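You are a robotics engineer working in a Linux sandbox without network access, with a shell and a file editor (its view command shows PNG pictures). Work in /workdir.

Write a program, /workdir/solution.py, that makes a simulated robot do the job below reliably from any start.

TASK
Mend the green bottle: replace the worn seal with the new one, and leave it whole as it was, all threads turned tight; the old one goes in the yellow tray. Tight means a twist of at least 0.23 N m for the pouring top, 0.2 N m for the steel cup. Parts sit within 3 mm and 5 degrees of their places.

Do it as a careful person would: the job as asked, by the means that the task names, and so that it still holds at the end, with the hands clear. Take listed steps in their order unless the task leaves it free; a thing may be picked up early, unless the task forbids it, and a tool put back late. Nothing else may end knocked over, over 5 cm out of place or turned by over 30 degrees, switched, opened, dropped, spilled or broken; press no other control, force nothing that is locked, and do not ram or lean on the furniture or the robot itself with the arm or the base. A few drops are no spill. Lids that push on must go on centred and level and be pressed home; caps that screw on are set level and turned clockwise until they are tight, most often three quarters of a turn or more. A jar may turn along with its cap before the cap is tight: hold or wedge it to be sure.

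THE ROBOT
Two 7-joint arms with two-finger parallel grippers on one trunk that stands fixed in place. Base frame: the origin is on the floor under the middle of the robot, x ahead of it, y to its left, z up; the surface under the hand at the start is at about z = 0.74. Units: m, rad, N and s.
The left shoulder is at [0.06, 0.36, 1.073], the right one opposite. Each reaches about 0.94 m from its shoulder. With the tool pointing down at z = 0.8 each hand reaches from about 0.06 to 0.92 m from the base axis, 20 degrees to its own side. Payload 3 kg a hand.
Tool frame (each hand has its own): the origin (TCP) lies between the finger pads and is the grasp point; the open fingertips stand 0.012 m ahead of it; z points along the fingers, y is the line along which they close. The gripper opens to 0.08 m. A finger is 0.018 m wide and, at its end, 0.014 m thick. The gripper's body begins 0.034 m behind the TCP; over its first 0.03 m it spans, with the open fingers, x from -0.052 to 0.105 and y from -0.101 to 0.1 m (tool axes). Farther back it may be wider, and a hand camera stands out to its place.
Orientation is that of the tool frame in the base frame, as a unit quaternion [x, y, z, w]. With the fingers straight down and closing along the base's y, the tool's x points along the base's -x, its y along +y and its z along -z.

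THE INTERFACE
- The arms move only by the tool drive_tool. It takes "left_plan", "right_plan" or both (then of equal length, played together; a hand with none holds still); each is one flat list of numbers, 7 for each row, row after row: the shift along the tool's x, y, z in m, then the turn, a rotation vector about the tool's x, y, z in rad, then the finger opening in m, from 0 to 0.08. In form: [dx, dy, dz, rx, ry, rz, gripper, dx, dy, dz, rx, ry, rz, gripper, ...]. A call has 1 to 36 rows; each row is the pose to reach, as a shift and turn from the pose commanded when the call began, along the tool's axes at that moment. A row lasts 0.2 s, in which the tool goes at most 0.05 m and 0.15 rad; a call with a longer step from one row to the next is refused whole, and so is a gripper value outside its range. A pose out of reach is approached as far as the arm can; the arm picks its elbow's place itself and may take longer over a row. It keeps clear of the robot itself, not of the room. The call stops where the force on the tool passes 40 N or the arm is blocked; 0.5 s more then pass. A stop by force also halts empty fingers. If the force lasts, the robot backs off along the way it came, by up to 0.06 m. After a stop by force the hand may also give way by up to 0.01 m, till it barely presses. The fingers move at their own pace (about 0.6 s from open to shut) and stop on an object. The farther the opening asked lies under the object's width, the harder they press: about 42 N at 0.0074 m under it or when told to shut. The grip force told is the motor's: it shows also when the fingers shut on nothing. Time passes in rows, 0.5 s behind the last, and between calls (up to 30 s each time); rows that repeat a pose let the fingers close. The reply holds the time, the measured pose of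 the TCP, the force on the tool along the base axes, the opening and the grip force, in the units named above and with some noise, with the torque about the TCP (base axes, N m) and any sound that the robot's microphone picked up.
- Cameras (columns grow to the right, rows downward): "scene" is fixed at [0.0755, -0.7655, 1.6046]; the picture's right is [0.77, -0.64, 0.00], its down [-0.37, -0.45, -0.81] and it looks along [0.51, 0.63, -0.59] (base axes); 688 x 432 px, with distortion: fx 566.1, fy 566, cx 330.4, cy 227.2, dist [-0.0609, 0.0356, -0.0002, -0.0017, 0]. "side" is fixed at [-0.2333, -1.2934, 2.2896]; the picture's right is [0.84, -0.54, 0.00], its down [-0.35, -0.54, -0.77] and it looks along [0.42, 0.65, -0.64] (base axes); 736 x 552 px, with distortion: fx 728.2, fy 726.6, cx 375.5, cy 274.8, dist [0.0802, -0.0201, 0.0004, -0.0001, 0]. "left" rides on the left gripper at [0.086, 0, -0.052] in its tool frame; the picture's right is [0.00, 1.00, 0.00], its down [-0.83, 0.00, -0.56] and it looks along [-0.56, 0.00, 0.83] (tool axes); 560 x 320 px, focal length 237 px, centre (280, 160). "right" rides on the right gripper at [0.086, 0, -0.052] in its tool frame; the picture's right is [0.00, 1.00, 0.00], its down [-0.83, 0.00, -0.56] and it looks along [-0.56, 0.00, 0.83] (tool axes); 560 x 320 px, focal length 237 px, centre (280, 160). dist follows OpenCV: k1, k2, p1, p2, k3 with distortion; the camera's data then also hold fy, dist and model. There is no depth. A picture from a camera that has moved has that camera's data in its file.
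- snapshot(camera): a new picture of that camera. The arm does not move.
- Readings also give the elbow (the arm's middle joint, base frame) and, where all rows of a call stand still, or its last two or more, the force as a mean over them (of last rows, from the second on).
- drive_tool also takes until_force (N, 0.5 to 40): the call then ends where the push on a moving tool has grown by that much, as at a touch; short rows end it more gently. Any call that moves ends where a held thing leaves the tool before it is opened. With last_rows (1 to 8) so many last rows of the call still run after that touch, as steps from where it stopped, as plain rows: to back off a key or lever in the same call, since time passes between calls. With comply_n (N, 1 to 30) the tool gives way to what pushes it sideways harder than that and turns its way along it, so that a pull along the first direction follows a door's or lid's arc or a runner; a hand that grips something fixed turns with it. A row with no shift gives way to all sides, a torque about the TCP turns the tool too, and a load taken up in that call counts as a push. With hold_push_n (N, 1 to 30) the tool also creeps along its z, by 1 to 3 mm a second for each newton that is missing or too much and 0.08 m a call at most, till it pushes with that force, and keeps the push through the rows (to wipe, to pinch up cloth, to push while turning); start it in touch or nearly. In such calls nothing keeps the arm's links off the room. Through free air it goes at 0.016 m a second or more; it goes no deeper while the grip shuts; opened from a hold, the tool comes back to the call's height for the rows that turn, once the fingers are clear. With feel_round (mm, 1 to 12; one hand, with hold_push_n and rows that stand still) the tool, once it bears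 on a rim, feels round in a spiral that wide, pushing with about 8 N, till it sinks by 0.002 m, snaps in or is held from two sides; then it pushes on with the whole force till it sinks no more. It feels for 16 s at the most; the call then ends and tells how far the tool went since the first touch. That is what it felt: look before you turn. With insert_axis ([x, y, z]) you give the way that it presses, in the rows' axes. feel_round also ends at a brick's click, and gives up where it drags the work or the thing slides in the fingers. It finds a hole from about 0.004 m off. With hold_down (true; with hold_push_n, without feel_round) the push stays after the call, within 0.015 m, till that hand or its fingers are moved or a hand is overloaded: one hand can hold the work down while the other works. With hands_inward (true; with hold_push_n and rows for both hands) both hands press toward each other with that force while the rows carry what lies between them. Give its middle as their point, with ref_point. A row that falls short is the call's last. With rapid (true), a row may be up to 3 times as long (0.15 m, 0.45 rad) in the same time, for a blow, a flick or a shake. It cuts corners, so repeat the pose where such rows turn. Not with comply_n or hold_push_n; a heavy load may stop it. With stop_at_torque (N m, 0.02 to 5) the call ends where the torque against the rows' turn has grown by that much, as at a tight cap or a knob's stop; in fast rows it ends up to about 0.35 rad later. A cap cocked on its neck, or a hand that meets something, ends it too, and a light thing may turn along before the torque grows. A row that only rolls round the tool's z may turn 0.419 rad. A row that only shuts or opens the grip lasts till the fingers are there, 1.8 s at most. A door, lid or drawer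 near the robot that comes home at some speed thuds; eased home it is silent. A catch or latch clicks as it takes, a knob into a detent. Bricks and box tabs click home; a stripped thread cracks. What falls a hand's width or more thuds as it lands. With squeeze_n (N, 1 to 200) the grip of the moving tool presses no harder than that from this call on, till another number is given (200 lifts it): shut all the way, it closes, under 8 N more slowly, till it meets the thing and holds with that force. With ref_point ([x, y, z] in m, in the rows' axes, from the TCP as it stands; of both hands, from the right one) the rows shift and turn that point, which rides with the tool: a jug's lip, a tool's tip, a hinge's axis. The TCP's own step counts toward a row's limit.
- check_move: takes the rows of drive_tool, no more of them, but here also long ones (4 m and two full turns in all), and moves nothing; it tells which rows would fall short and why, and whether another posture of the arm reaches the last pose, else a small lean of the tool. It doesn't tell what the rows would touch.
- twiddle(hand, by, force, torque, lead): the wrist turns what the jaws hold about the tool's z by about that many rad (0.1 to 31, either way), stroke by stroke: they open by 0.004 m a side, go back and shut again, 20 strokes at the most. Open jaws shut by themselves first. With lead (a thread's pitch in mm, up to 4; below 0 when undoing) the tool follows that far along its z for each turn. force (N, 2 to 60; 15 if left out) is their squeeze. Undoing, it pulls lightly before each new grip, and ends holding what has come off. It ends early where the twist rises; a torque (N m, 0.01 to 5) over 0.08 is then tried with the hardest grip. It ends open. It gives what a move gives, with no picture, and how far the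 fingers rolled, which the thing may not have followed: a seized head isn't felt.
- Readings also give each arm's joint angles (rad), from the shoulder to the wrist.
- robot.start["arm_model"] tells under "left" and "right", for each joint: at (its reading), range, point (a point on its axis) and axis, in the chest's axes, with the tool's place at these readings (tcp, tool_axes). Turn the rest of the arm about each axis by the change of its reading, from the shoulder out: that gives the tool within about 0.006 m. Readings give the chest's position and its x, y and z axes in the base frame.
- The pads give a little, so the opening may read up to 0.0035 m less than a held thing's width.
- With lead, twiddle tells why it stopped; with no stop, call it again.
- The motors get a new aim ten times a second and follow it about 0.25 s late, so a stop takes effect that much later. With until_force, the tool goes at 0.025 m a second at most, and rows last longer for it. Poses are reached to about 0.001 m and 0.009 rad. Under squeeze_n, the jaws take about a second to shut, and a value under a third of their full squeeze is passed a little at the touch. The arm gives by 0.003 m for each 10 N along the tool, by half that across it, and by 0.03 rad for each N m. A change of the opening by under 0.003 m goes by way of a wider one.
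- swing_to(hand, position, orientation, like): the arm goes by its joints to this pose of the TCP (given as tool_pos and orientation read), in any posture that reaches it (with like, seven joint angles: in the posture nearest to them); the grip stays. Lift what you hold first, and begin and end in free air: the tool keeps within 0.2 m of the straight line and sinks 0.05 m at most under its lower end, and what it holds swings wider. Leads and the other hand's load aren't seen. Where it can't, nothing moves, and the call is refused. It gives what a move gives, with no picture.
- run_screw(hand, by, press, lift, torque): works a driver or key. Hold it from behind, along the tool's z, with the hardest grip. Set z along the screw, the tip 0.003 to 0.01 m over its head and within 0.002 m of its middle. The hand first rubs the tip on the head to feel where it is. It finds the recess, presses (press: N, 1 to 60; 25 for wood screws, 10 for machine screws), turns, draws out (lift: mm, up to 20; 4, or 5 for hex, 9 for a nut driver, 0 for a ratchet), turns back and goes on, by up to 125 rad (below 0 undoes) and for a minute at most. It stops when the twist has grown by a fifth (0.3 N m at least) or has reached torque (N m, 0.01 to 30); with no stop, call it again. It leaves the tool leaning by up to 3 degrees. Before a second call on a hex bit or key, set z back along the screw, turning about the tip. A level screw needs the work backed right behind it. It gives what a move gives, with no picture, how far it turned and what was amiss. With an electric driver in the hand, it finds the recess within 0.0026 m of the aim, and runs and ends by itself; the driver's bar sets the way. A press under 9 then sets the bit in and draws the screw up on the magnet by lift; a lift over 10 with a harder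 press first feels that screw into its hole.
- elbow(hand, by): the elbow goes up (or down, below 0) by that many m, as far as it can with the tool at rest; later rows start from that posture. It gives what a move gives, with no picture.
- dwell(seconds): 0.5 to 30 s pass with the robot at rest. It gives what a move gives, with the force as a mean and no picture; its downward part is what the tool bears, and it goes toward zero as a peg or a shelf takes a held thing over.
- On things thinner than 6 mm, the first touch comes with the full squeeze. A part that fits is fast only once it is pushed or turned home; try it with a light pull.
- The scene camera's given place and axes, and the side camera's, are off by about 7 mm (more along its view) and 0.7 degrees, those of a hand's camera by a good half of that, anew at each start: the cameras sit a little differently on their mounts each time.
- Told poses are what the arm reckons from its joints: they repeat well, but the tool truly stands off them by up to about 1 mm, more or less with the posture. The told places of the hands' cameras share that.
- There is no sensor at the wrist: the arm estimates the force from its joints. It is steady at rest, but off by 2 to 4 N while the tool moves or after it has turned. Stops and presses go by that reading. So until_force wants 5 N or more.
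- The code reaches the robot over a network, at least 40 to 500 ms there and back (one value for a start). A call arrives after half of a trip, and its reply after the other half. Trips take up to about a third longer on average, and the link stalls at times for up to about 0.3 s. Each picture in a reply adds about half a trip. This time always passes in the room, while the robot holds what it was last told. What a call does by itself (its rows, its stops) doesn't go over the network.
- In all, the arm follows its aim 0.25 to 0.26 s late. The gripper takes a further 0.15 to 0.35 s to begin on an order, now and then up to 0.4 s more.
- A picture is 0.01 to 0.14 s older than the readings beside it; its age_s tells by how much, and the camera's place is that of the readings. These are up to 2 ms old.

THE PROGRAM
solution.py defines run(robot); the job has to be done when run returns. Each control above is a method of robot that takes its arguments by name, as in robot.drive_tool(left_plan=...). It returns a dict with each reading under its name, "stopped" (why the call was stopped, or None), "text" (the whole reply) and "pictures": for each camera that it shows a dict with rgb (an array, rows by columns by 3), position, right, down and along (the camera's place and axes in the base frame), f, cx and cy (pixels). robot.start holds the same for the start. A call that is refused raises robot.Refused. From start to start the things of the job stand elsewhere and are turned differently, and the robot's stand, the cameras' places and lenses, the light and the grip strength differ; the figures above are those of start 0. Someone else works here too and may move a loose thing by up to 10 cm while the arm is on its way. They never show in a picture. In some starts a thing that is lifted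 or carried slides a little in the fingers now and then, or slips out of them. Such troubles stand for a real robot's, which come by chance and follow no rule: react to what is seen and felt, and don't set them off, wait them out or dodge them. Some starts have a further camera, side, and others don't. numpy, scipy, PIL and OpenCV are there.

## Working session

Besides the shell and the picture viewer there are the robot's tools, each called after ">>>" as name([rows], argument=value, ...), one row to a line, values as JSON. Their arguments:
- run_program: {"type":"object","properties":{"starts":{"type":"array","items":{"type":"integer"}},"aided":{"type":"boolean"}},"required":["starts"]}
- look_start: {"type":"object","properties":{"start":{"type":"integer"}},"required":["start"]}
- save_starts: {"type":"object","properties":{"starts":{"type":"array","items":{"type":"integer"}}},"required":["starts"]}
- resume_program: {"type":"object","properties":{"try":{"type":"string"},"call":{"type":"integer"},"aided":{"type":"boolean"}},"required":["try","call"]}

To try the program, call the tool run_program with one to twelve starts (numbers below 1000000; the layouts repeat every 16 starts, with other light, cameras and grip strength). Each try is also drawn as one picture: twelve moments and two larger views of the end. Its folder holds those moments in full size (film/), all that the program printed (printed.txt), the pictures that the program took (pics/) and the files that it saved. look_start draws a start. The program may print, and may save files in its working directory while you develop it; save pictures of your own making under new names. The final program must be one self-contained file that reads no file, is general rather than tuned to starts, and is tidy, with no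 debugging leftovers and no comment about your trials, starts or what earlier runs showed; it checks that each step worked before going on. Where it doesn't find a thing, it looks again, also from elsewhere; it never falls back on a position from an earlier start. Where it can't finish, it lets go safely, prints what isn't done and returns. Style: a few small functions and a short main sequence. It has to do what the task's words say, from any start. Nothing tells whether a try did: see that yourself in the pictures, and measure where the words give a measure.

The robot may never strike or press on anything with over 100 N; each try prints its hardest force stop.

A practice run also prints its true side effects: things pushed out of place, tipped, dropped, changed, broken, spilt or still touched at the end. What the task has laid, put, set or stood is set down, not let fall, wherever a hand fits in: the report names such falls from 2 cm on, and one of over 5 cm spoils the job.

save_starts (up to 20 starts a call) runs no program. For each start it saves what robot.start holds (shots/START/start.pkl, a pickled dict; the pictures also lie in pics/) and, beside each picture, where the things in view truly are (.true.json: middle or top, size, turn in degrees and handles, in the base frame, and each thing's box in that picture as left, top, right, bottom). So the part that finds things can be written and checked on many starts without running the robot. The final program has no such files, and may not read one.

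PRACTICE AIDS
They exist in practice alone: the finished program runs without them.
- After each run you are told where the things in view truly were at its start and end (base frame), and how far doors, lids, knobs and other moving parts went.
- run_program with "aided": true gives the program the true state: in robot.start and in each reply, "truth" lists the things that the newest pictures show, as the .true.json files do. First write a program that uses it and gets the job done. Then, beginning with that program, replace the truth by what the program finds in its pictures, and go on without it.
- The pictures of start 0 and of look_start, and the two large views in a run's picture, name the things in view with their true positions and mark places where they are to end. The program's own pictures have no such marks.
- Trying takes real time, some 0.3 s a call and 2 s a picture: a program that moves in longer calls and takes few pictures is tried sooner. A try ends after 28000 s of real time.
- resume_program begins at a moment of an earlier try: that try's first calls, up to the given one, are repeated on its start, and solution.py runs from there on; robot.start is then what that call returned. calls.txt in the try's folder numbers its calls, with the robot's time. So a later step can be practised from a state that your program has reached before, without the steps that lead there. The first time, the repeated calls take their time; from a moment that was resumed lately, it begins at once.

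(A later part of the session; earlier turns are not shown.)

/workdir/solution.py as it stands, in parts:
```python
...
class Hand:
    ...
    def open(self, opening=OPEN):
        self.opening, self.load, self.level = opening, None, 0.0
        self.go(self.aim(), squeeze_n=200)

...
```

>>> run_program(starts=[164,165,166,167,168,169,170,171,172,173,174,175])

```text
start 164: the program ran to its end; ended at 621 s after 351 calls; force stops 0; side effects: none; picture: runs/045_start164/film.png
truly, at the start (base frame, m): vacuum bottle middle [0.565, -0.084, 0.808], turned -72.0 degrees; new seal middle [0.684, -0.124, 0.745], turned -178.0 degrees; steel cup middle [0.565, -0.084, 0.881], turned -72.0 degrees; scrap tray top [0.698, -0.013, 0.744], turned -176.0 degrees; seal card middle [0.692, -0.229, 0.743], turned -93.0 degrees; yellow tray middle [0.698, -0.013, 0.751], turned -176.0 degrees
truly, at the end (base frame, m): vacuum bottle middle [0.563, -0.084, 0.808], turned -80.0 degrees; new seal middle [0.564, -0.084, 0.86], turned 165.0 degrees; steel cup middle [0.563, -0.084, 0.881], turned -9.0 degrees; worn seal middle [0.699, -0.011, 0.749], turned -27.0 degrees; scrap tray top [0.699, -0.013, 0.744], turned -176.0 degrees; seal card middle [0.692, -0.229, 0.743], turned -93.0 degrees; yellow tray middle [0.699, -0.013, 0.751], turned -176.0 degrees; leaflet middle [0.907, -0.104, 0.873], turned -92.0 degrees; red baby t-shirt middle [0.723, 0.417, 0.76], its own corners (two of the hem, then the upper outer ends) [[0.679, 0.438, 0.741], [0.711, 0.435, 0.742], [0.661, 0.448, 0.743], [0.754, 0.363, 0.741]], the middle of its top edge [0.73, 0.486, 0.742], 28% lying open
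Mishap: the new seal lies 0.067 m from where it was.
The pouring top bears a twist of 0.60 N m.
The steel cup bears a twist of 0.63 N m.
The bottle is mended.

start 165: the program ran to its end; ended at 529 s after 360 calls; force stops 0; side effects: none; picture: runs/045_start165/film.png
truly, at the start (base frame, m): vacuum bottle middle [0.648, -0.043, 0.808], turned -64.0 degrees; new seal middle [0.715, -0.311, 0.745], turned 12.0 degrees; steel cup middle [0.648, -0.043, 0.881], turned -64.0 degrees; scrap tray top [0.671, 0.165, 0.744], turned -67.0 degrees; yellow tray middle [0.671, 0.165, 0.751], turned -67.0 degrees; seal card middle [0.637, -0.166, 0.743], turned -97.0 degrees; leaflet middle [0.887, 0.013, 0.873], turned -88.0 degrees; yellow baby t-shirt middle [0.723, -0.479, 0.763], its own corners (two of the hem, then the upper outer ends) [[0.779, -0.528, 0.775], [0.627, -0.53, 0.742], [0.709, -0.384, 0.741], [0.798, -0.511, 0.767]], the middle of its top edge [0.79, -0.525, 0.742], 25% lying open
truly, at the end (base frame, m): vacuum bottle middle [0.651, -0.041, 0.808], turned -62.0 degrees; new seal middle [0.651, -0.041, 0.86], turned 118.0 degrees; steel cup middle [0.651, -0.041, 0.881], turned -15.0 degrees; worn seal middle [0.67, 0.166, 0.749], turned 52.0 degrees; scrap tray top [0.672, 0.165, 0.744], turned -67.0 degrees; seal card middle [0.637, -0.166, 0.743], turned -97.0 degrees; leaflet middle [0.887, 0.013, 0.873], turned -88.0 degrees; yellow tray middle [0.672, 0.165, 0.751], turned -67.0 degrees; yellow baby t-shirt middle [0.723, -0.479, 0.763], its own corners (two of the hem, then the upper outer ends) [[0.779, -0.528, 0.775], [0.627, -0.53, 0.742], [0.709, -0.384, 0.741], [0.798, -0.511, 0.767]], the middle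 of its top edge [0.79, -0.525, 0.742], 25% lying open; red baby t-shirt middle [0.723, 0.467, 0.76], its own corners (two of the hem, then the upper outer ends) [[0.679, 0.488, 0.741], [0.711, 0.485, 0.742], [0.661, 0.498, 0.743], [0.754, 0.413, 0.741]], the middle of its top edge [0.73, 0.536, 0.742], 28% lying open
The pouring top bears a twist of 0.49 N m.
The steel cup bears a twist of 0.65 N m.
The bottle is mended.

start 166: the program ran to its end; ended at 518 s after 340 calls; force stops 0; side effects: none; picture: runs/045_start166/film.png
truly, at the start (base frame, m): vacuum bottle middle [0.754, -0.048, 0.808], turned -107.0 degrees; new seal middle [0.822, -0.195, 0.745], turned -106.0 degrees; steel cup middle [0.754, -0.048, 0.881], turned -107.0 degrees; scrap tray top [0.756, 0.123, 0.744], turned -93.0 degrees; yellow tray middle [0.756, 0.123, 0.751], turned -93.0 degrees; red baby t-shirt middle [0.823, 0.417, 0.76], its own corners (two of the hem, then the upper outer ends) [[0.779, 0.438, 0.741], [0.811, 0.434, 0.742], [0.761, 0.447, 0.743], [0.854, 0.363, 0.741]], the middle of its top edge [0.831, 0.486, 0.742], 28% lying open
truly, at the end (base frame, m): vacuum bottle middle [0.757, -0.048, 0.808], turned -107.0 degrees; new seal middle [0.757, -0.049, 0.86], turned 10.0 degrees; steel cup middle [0.757, -0.048, 0.881], turned -56.0 degrees; worn seal middle [0.755, 0.123, 0.749], turned -27.0 degrees; scrap tray top [0.756, 0.123, 0.744], turned -93.0 degrees; seal card middle [0.786, -0.283, 0.743], turned -99.0 degrees; leaflet middle [0.973, -0.029, 0.873], turned -89.0 degrees; yellow tray middle [0.756, 0.123, 0.751], turned -93.0 degrees
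The pouring top bears a twist of 0.59 N m.
The steel cup bears a twist of 0.67 N m.
The bottle is mended.

start 167: the program ran to its end; ended at 880 s after 481 calls; force stops 0; side effects: none; picture: runs/045_start167/film.png
truly, at the start (base frame, m): vacuum bottle middle [0.741, 0.053, 0.808], turned -50.0 degrees; new seal middle [0.583, -0.045, 0.745], turned -92.0 degrees; steel cup middle [0.741, 0.053, 0.881], turned -50.0 degrees; scrap tray top [0.662, 0.213, 0.744], turned -84.0 degrees; yellow tray middle [0.662, 0.213, 0.751], turned -84.0 degrees; seal card middle [0.67, -0.161, 0.743], turned -116.0 degrees; red baby t-shirt middle [0.723, 0.517, 0.76], its own corners (two of the hem, then the upper outer ends) [[0.679, 0.538, 0.741], [0.711, 0.534, 0.742], [0.661, 0.547, 0.743], [0.754, 0.463, 0.741]], the middle of its top edge [0.731, 0.586, 0.742], 28% lying open
truly, at the end (base frame, m): vacuum bottle middle [0.731, 0.055, 0.808], turned -54.0 degrees; new seal middle [0.731, 0.056, 0.86], turned -109.0 degrees; steel cup middle [0.731, 0.055, 0.881], turned -13.0 degrees; worn seal middle [0.665, 0.214, 0.749], turned 24.0 degrees; scrap tray top [0.662, 0.212, 0.744], turned -84.0 degrees; leaflet middle [0.909, 0.06, 0.873], turned -86.0 degrees; seal card middle [0.67, -0.161, 0.743], turned -116.0 degrees; yellow tray middle [0.662, 0.212, 0.751], turned -84.0 degrees; red baby t-shirt middle [0.723, 0.517, 0.76], its own corners (two of the hem, then the upper outer ends) [[0.679, 0.538, 0.741], [0.711, 0.534, 0.742], [0.661, 0.547, 0.743], [0.754, 0.463, 0.741]], the middle of its top edge [0.731, 0.586, 0.742], 28% lying open
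Mishap: the left hand was stopped: stopped in row 1 (left hand): the held thing left the tool; the commanded pose is now the measured one.
The pouring top bears a twist of 0.51 N m.
Mishap: the left hand was stopped: stopped in row 1 (left hand): the held thing left the tool; the commanded pose is now the measured one.
The steel cup bears a twist of 0.30 N m.
The bottle is mended.

start 168: the program ran to its end; ended at 525 s after 349 calls; force stops 0; side effects: none; picture: runs/045_start168/film.png
truly, at the start (base frame, m): vacuum bottle middle [0.77, 0.065, 0.808], turned -51.0 degrees; new seal middle [0.788, -0.198, 0.751], turned -151.0 degrees; steel cup middle [0.77, 0.065, 0.881], turned -51.0 degrees; scrap tray top [0.771, 0.193, 0.744], turned -90.0 degrees; seal card middle [0.751, -0.2, 0.743], turned -111.0 degrees; yellow baby t-shirt middle [0.823, -0.479, 0.763], its own corners (two of the hem, then the upper outer ends) [[0.879, -0.528, 0.775], [0.727, -0.53, 0.742], [0.809, -0.384, 0.741], [0.898, -0.511, 0.767]], the middle of its top edge [0.89, -0.525, 0.742], 25% lying open; yellow tray middle [0.771, 0.193, 0.751], turned -90.0 degrees
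truly, at the end (base frame, m): vacuum bottle middle [0.769, 0.064, 0.808], turned -49.0 degrees; new seal middle [0.768, 0.063, 0.86], turned 136.0 degrees; steel cup middle [0.769, 0.064, 0.881], turned -3.0 degrees; worn seal middle [0.773, 0.194, 0.749], turned 101.0 degrees; scrap tray top [0.771, 0.193, 0.744], turned -90.0 degrees; leaflet middle [0.968, -0.083, 0.873], turned -96.0 degrees; yellow tray middle [0.771, 0.193, 0.751], turned -90.0 degrees; seal card middle [0.751, -0.198, 0.743], turned -110.0 degrees
Mishap: the new seal lies 0.067 m from where it was.
The pouring top bears a twist of 0.52 N m.
The steel cup bears a twist of 0.65 N m.
The bottle is mended.

start 169: the program ran to its end; ended at 634 s after 331 calls; force stops 0; side effects: none; picture: runs/045_start169/film.png
truly, at the start (base frame, m): vacuum bottle middle [0.613, -0.037, 0.808], turned -108.0 degrees; new seal middle [0.829, -0.088, 0.745], turned -86.0 degrees; steel cup middle [0.613, -0.037, 0.881], turned -108.0 degrees; scrap tray top [0.779, 0.209, 0.744], turned -121.0 degrees; yellow tray middle [0.779, 0.209, 0.751], turned -121.0 degrees; seal card middle [0.736, -0.151, 0.743], turned -90.0 degrees
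truly, at the end (base frame, m): vacuum bottle middle [0.611, -0.037, 0.808], turned -101.0 degrees; new seal middle [0.61, -0.037, 0.86], turned -52.0 degrees; steel cup middle [0.611, -0.037, 0.881], turned -57.0 degrees; worn seal middle [0.78, 0.21, 0.749], turned -51.0 degrees; scrap tray top [0.779, 0.209, 0.744], turned -121.0 degrees; seal card middle [0.736, -0.151, 0.743], turned -90.0 degrees; yellow tray middle [0.779, 0.209, 0.751], turned -121.0 degrees; leaflet middle [0.985, 0.02, 0.873], turned -93.0 degrees
The pouring top bears a twist of 0.41 N m.
The steel cup bears a twist of 0.64 N m.
The bottle is mended.

start 170: the program ran to its end; ended at 626 s after 334 calls; force stops 0; side effects: none; picture: runs/045_start170/film.png
truly, at the start (base frame, m): vacuum bottle middle [0.591, 0.067, 0.808], turned -123.0 degrees; new seal middle [0.736, 0.016, 0.745], turned -147.0 degrees; steel cup middle [0.591, 0.067, 0.881], turned -123.0 degrees; scrap tray top [0.662, 0.198, 0.744], turned -100.0 degrees; seal card middle [0.695, -0.199, 0.743], turned -90.0 degrees; yellow tray middle [0.662, 0.198, 0.751], turned -100.0 degrees; leaflet middle [0.894, -0.06, 0.873], turned -92.0 degrees
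truly, at the end (base frame, m): vacuum bottle middle [0.589, 0.066, 0.808], turned -117.0 degrees; new seal middle [0.59, 0.067, 0.86], turned 132.0 degrees; steel cup middle [0.589, 0.066, 0.881], turned -74.0 degrees; worn seal middle [0.662, 0.198, 0.749], turned -67.0 degrees; scrap tray top [0.662, 0.198, 0.744], turned -100.0 degrees; yellow tray middle [0.662, 0.198, 0.751], turned -100.0 degrees; seal card middle [0.695, -0.199, 0.743], turned -90.0 degrees; leaflet middle [0.894, -0.06, 0.873], turned -92.0 degrees; red baby t-shirt middle [0.723, 0.467, 0.76], its own corners (two of the hem, then the upper outer ends) [[0.679, 0.488, 0.741], [0.711, 0.484, 0.742], [0.661, 0.497, 0.743], [0.754, 0.413, 0.741]], the middle of its top edge [0.731, 0.536, 0.742], 28% lying open
The pouring top bears a twist of 0.39 N m.
The steel cup bears a twist of 0.61 N m.
The bottle is mended.

start 171: the program ran to its end; ended at 534 s after 335 calls; force stops 0; side effects: none; picture: runs/045_start171/film.png
truly, at the start (base frame, m): vacuum bottle middle [0.644, -0.071, 0.808], turned -95.0 degrees; new seal middle [0.78, -0.001, 0.745], turned -176.0 degrees; steel cup middle [0.644, -0.071, 0.881], turned -95.0 degrees; scrap tray top [0.695, 0.124, 0.744], turned -125.0 degrees; yellow tray middle [0.695, 0.124, 0.751], turned -125.0 degrees; red baby t-shirt middle [0.773, 0.417, 0.76], its own corners (two of the hem, then the upper outer ends) [[0.729, 0.438, 0.741], [0.761, 0.435, 0.742], [0.711, 0.448, 0.743], [0.804, 0.363, 0.741]], the middle of its top edge [0.78, 0.486, 0.742], 28% lying open
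truly, at the end (base frame, m): vacuum bottle middle [0.644, -0.071, 0.808], turned -98.0 degrees; new seal middle [0.644, -0.07, 0.86], turned 82.0 degrees; steel cup middle [0.644, -0.071, 0.881], turned -44.0 degrees; worn seal middle [0.695, 0.124, 0.749], turned -49.0 degrees; scrap tray top [0.695, 0.124, 0.744], turned -125.0 degrees; seal card middle [0.699, -0.229, 0.743], turned -92.0 degrees; yellow tray middle [0.695, 0.124, 0.751], turned -125.0 degrees; leaflet middle [0.923, 0.002, 0.873], turned -90.0 degrees
The pouring top bears a twist of 0.47 N m.
The steel cup bears a twist of 0.44 N m.
The bottle is mended.

start 172: the program ran to its end; ended at 506 s after 331 calls; force stops 0; side effects: none; picture: runs/045_start172/film.png
truly, at the start (base frame, m): vacuum bottle middle [0.735, 0.091, 0.808], turned -163.0 degrees; new seal middle [0.702, -0.164, 0.751], turned 79.0 degrees; steel cup middle [0.735, 0.091, 0.881], turned -163.0 degrees; scrap tray top [0.766, 0.234, 0.744], turned -89.0 degrees; seal card middle [0.74, -0.174, 0.743], turned -61.0 degrees; yellow tray middle [0.766, 0.234, 0.751], turned -89.0 degrees
truly, at the end (base frame, m): vacuum bottle middle [0.737, 0.09, 0.808], turned -165.0 degrees; steel cup middle [0.737, 0.09, 0.881], turned -99.0 degrees; worn seal middle [0.766, 0.232, 0.749], turned -86.0 degrees; scrap tray top [0.766, 0.233, 0.744], turned -88.0 degrees; seal card middle [0.738, -0.173, 0.743], turned -61.0 degrees; leaflet middle [0.99, 0.042, 0.873], turned -95.0 degrees; yellow tray middle [0.766, 0.233, 0.751], turned -88.0 degrees
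The pouring top bears a twist of 0.57 N m.
The steel cup bears a twist of 0.83 N m.
The bottle is mended.

start 173: the program ran to its end; ended at 535 s after 334 calls; force stops 0; side effects: none; picture: runs/045_start173/film.png
truly, at the start (base frame, m): vacuum bottle middle [0.706, 0.011, 0.808], turned -30.0 degrees; new seal middle [0.749, -0.117, 0.745], turned 86.0 degrees; steel cup middle [0.706, 0.011, 0.881], turned -30.0 degrees; scrap tray top [0.626, 0.137, 0.744], turned -81.0 degrees; yellow tray middle [0.626, 0.137, 0.751], turned -81.0 degrees; seal card middle [0.632, -0.259, 0.743], turned -95.0 degrees; red baby t-shirt middle [0.723, 0.417, 0.76], its own corners (two of the hem, then the upper outer ends) [[0.679, 0.438, 0.741], [0.711, 0.434, 0.742], [0.661, 0.447, 0.743], [0.754, 0.363, 0.741]], the middle of its top edge [0.731, 0.486, 0.742], 28% lying open
truly, at the end (base frame, m): vacuum bottle middle [0.703, 0.011, 0.808], turned -34.0 degrees; new seal middle [0.703, 0.01, 0.86], turned 172.0 degrees; steel cup middle [0.703, 0.011, 0.881], turned 19.0 degrees; worn seal middle [0.626, 0.136, 0.749], turned 53.0 degrees; scrap tray top [0.626, 0.137, 0.744], turned -81.0 degrees; leaflet middle [0.899, -0.149, 0.873], turned -90.0 degrees; yellow tray middle [0.626, 0.137, 0.751], turned -81.0 degrees; seal card middle [0.632, -0.259, 0.743], turned -95.0 degrees; red baby t-shirt middle [0.723, 0.417, 0.76], its own corners (two of the hem, then the upper outer ends) [[0.679, 0.438, 0.741], [0.711, 0.434, 0.742], [0.661, 0.447, 0.743], [0.754, 0.363, 0.741]], the middle of its top edge [0.731, 0.486, 0.742], 28% lying open
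The pouring top bears a twist of 0.53 N m.
The steel cup bears a twist of 0.64 N m.
The bottle is mended.

start 174: the program ran to its end; ended at 600 s after 333 calls; force stops 0; side effects: none; picture: runs/045_start174/film.png
truly, at the start (base frame, m): vacuum bottle middle [0.751, -0.073, 0.808], turned -109.0 degrees; new seal middle [0.686, -0.234, 0.75], turned -24.0 degrees; steel cup middle [0.751, -0.073, 0.881], turned -109.0 degrees; scrap tray top [0.775, 0.1, 0.744], turned 14.0 degrees; seal card middle [0.736, -0.229, 0.743], turned -97.0 degrees; yellow tray middle [0.775, 0.1, 0.751], turned 14.0 degrees
truly, at the end (base frame, m): vacuum bottle middle [0.754, -0.072, 0.808], turned -109.0 degrees; new seal middle [0.754, -0.073, 0.86], turned -65.0 degrees; steel cup middle [0.754, -0.072, 0.881], turned -44.0 degrees; worn seal middle [0.774, 0.1, 0.749], turned -29.0 degrees; scrap tray top [0.775, 0.1, 0.744], turned 14.0 degrees; seal card middle [0.736, -0.229, 0.743], turned -97.0 degrees; yellow tray middle [0.775, 0.1, 0.751], turned 14.0 degrees; leaflet middle [0.99, -0.002, 0.873], turned -91.0 degrees; yellow baby t-shirt middle [0.823, -0.48, 0.763], its own corners (two of the hem, then the upper outer ends) [[0.879, -0.528, 0.775], [0.727, -0.53, 0.742], [0.809, -0.384, 0.741], [0.898, -0.511, 0.767]], the middle of its top edge [0.889, -0.525, 0.742], 25% lying open
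The pouring top bears a twist of 0.49 N m.
The steel cup bears a twist of 0.63 N m.
The bottle is mended.

start 175: the program ran to its end; ended at 602 s after 353 calls; force stops 0; side effects: none; picture: runs/045_start175/film.png
truly, at the start (base frame, m): vacuum bottle middle [0.747, -0.025, 0.808], turned -45.0 degrees; new seal middle [0.767, -0.285, 0.745], turned -96.0 degrees; steel cup middle [0.747, -0.025, 0.881], turned -45.0 degrees; scrap tray top [0.6, -0.041, 0.744], turned -7.0 degrees; red baby t-shirt middle [0.723, 0.417, 0.76], its own corners (two of the hem, then the upper outer ends) [[0.679, 0.438, 0.741], [0.711, 0.435, 0.742], [0.661, 0.448, 0.743], [0.754, 0.363, 0.741]], the middle of its top edge [0.73, 0.486, 0.742], 28% lying open; seal card middle [0.639, -0.275, 0.743], turned -88.0 degrees
truly, at the end (base frame, m): vacuum bottle middle [0.741, -0.023, 0.808], turned -48.0 degrees; new seal middle [0.742, -0.023, 0.86], turned -137.0 degrees; steel cup middle [0.741, -0.023, 0.881], turned 30.0 degrees; worn seal middle [0.6, -0.04, 0.749], turned -59.0 degrees; scrap tray top [0.6, -0.041, 0.744], turned -7.0 degrees; leaflet middle [0.915, -0.024, 0.873], turned -90.0 degrees; yellow tray middle [0.6, -0.041, 0.751], turned -7.0 degrees; seal card middle [0.639, -0.275, 0.743], turned -88.0 degrees; red baby t-shirt middle [0.723, 0.417, 0.76], its own corners (two of the hem, then the upper outer ends) [[0.679, 0.438, 0.741], [0.711, 0.435, 0.742], [0.661, 0.448, 0.743], [0.754, 0.363, 0.741]], the middle of its top edge [0.73, 0.486, 0.742], 28% lying open
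The pouring top bears a twist of 0.64 N m.
The steel cup bears a twist of 0.47 N m.
The bottle is mended.
```

```bash
cd /workdir && cmp solution.py runs/045_start172/solution.py && echo same; python - <<'E'
import glob
from PIL import Image, ImageDraw
a=sorted(glob.glob('runs/045_start172/pics/*_left.png'))[-15:]
b=sorted(glob.glob('runs/045_start167/pics/*_left.png'))[4:][-45:]
W,H=280,160
fs=a+[None]*3+b
sheet=Image.new('RGB',(6*W,H*((len(fs)+5)//6)))
for i,f in enumerate(fs):
    if f:
        im=Image.open(f).convert('RGB').resize((W,H))
        ImageDraw.Draw(im).text((3,3),f[14:17]+' '+f.split('/')[-1],fill=(255,0,0))
        sheet.paste(im,((i%6)*W,(i//6)*H))
sheet.save('dev/sheet_end.png')
E
```

```text
same
```

View /workdir/dev/sheet_end.png

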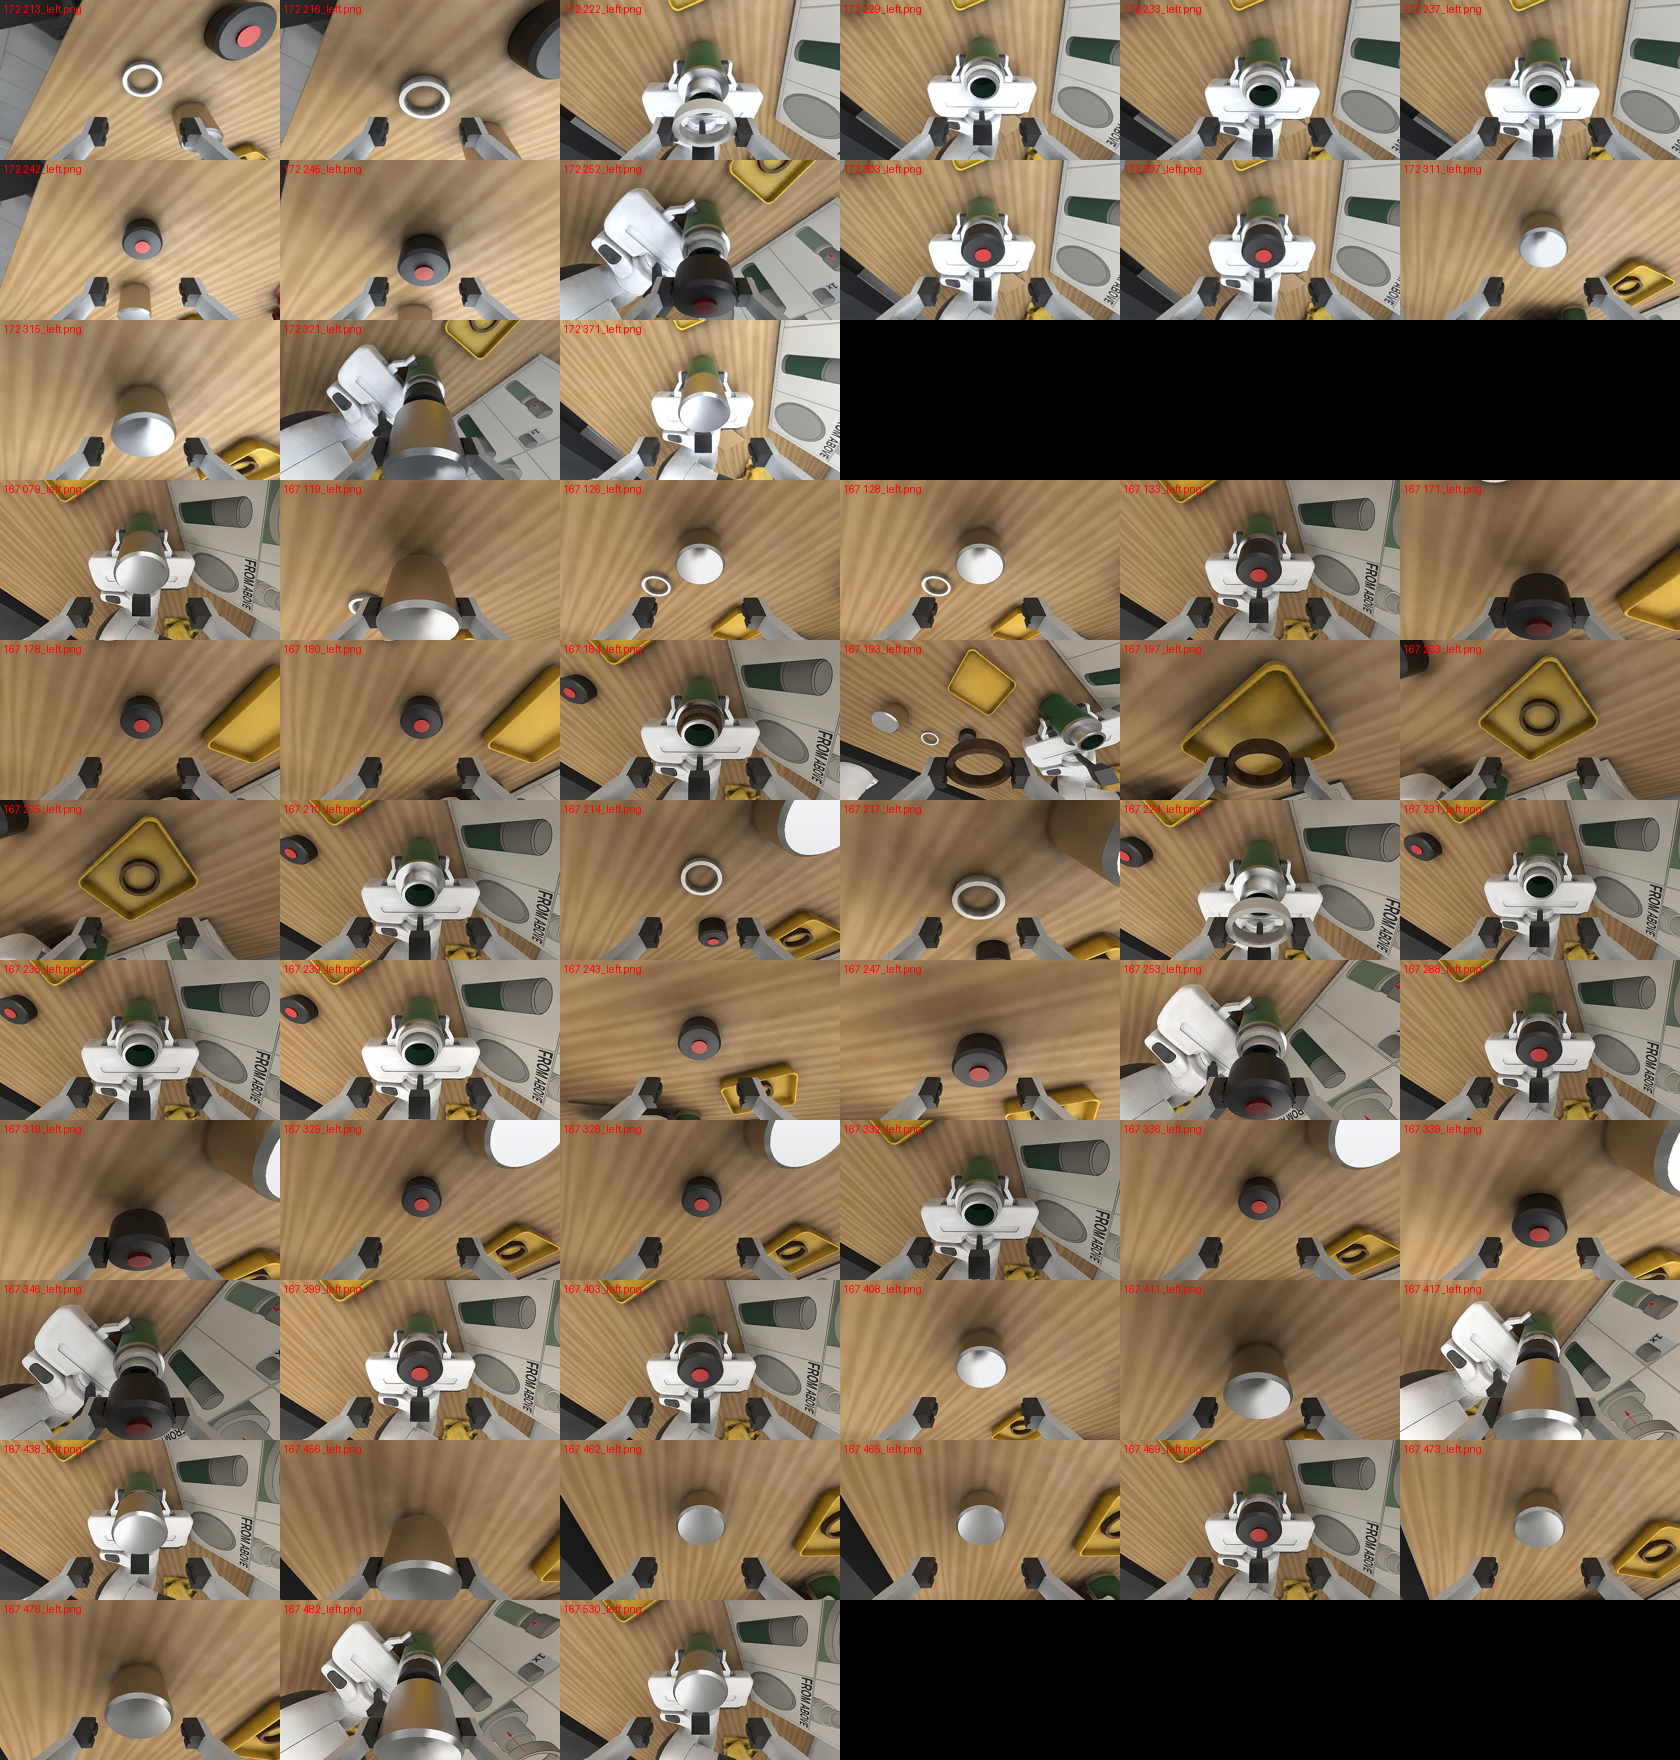

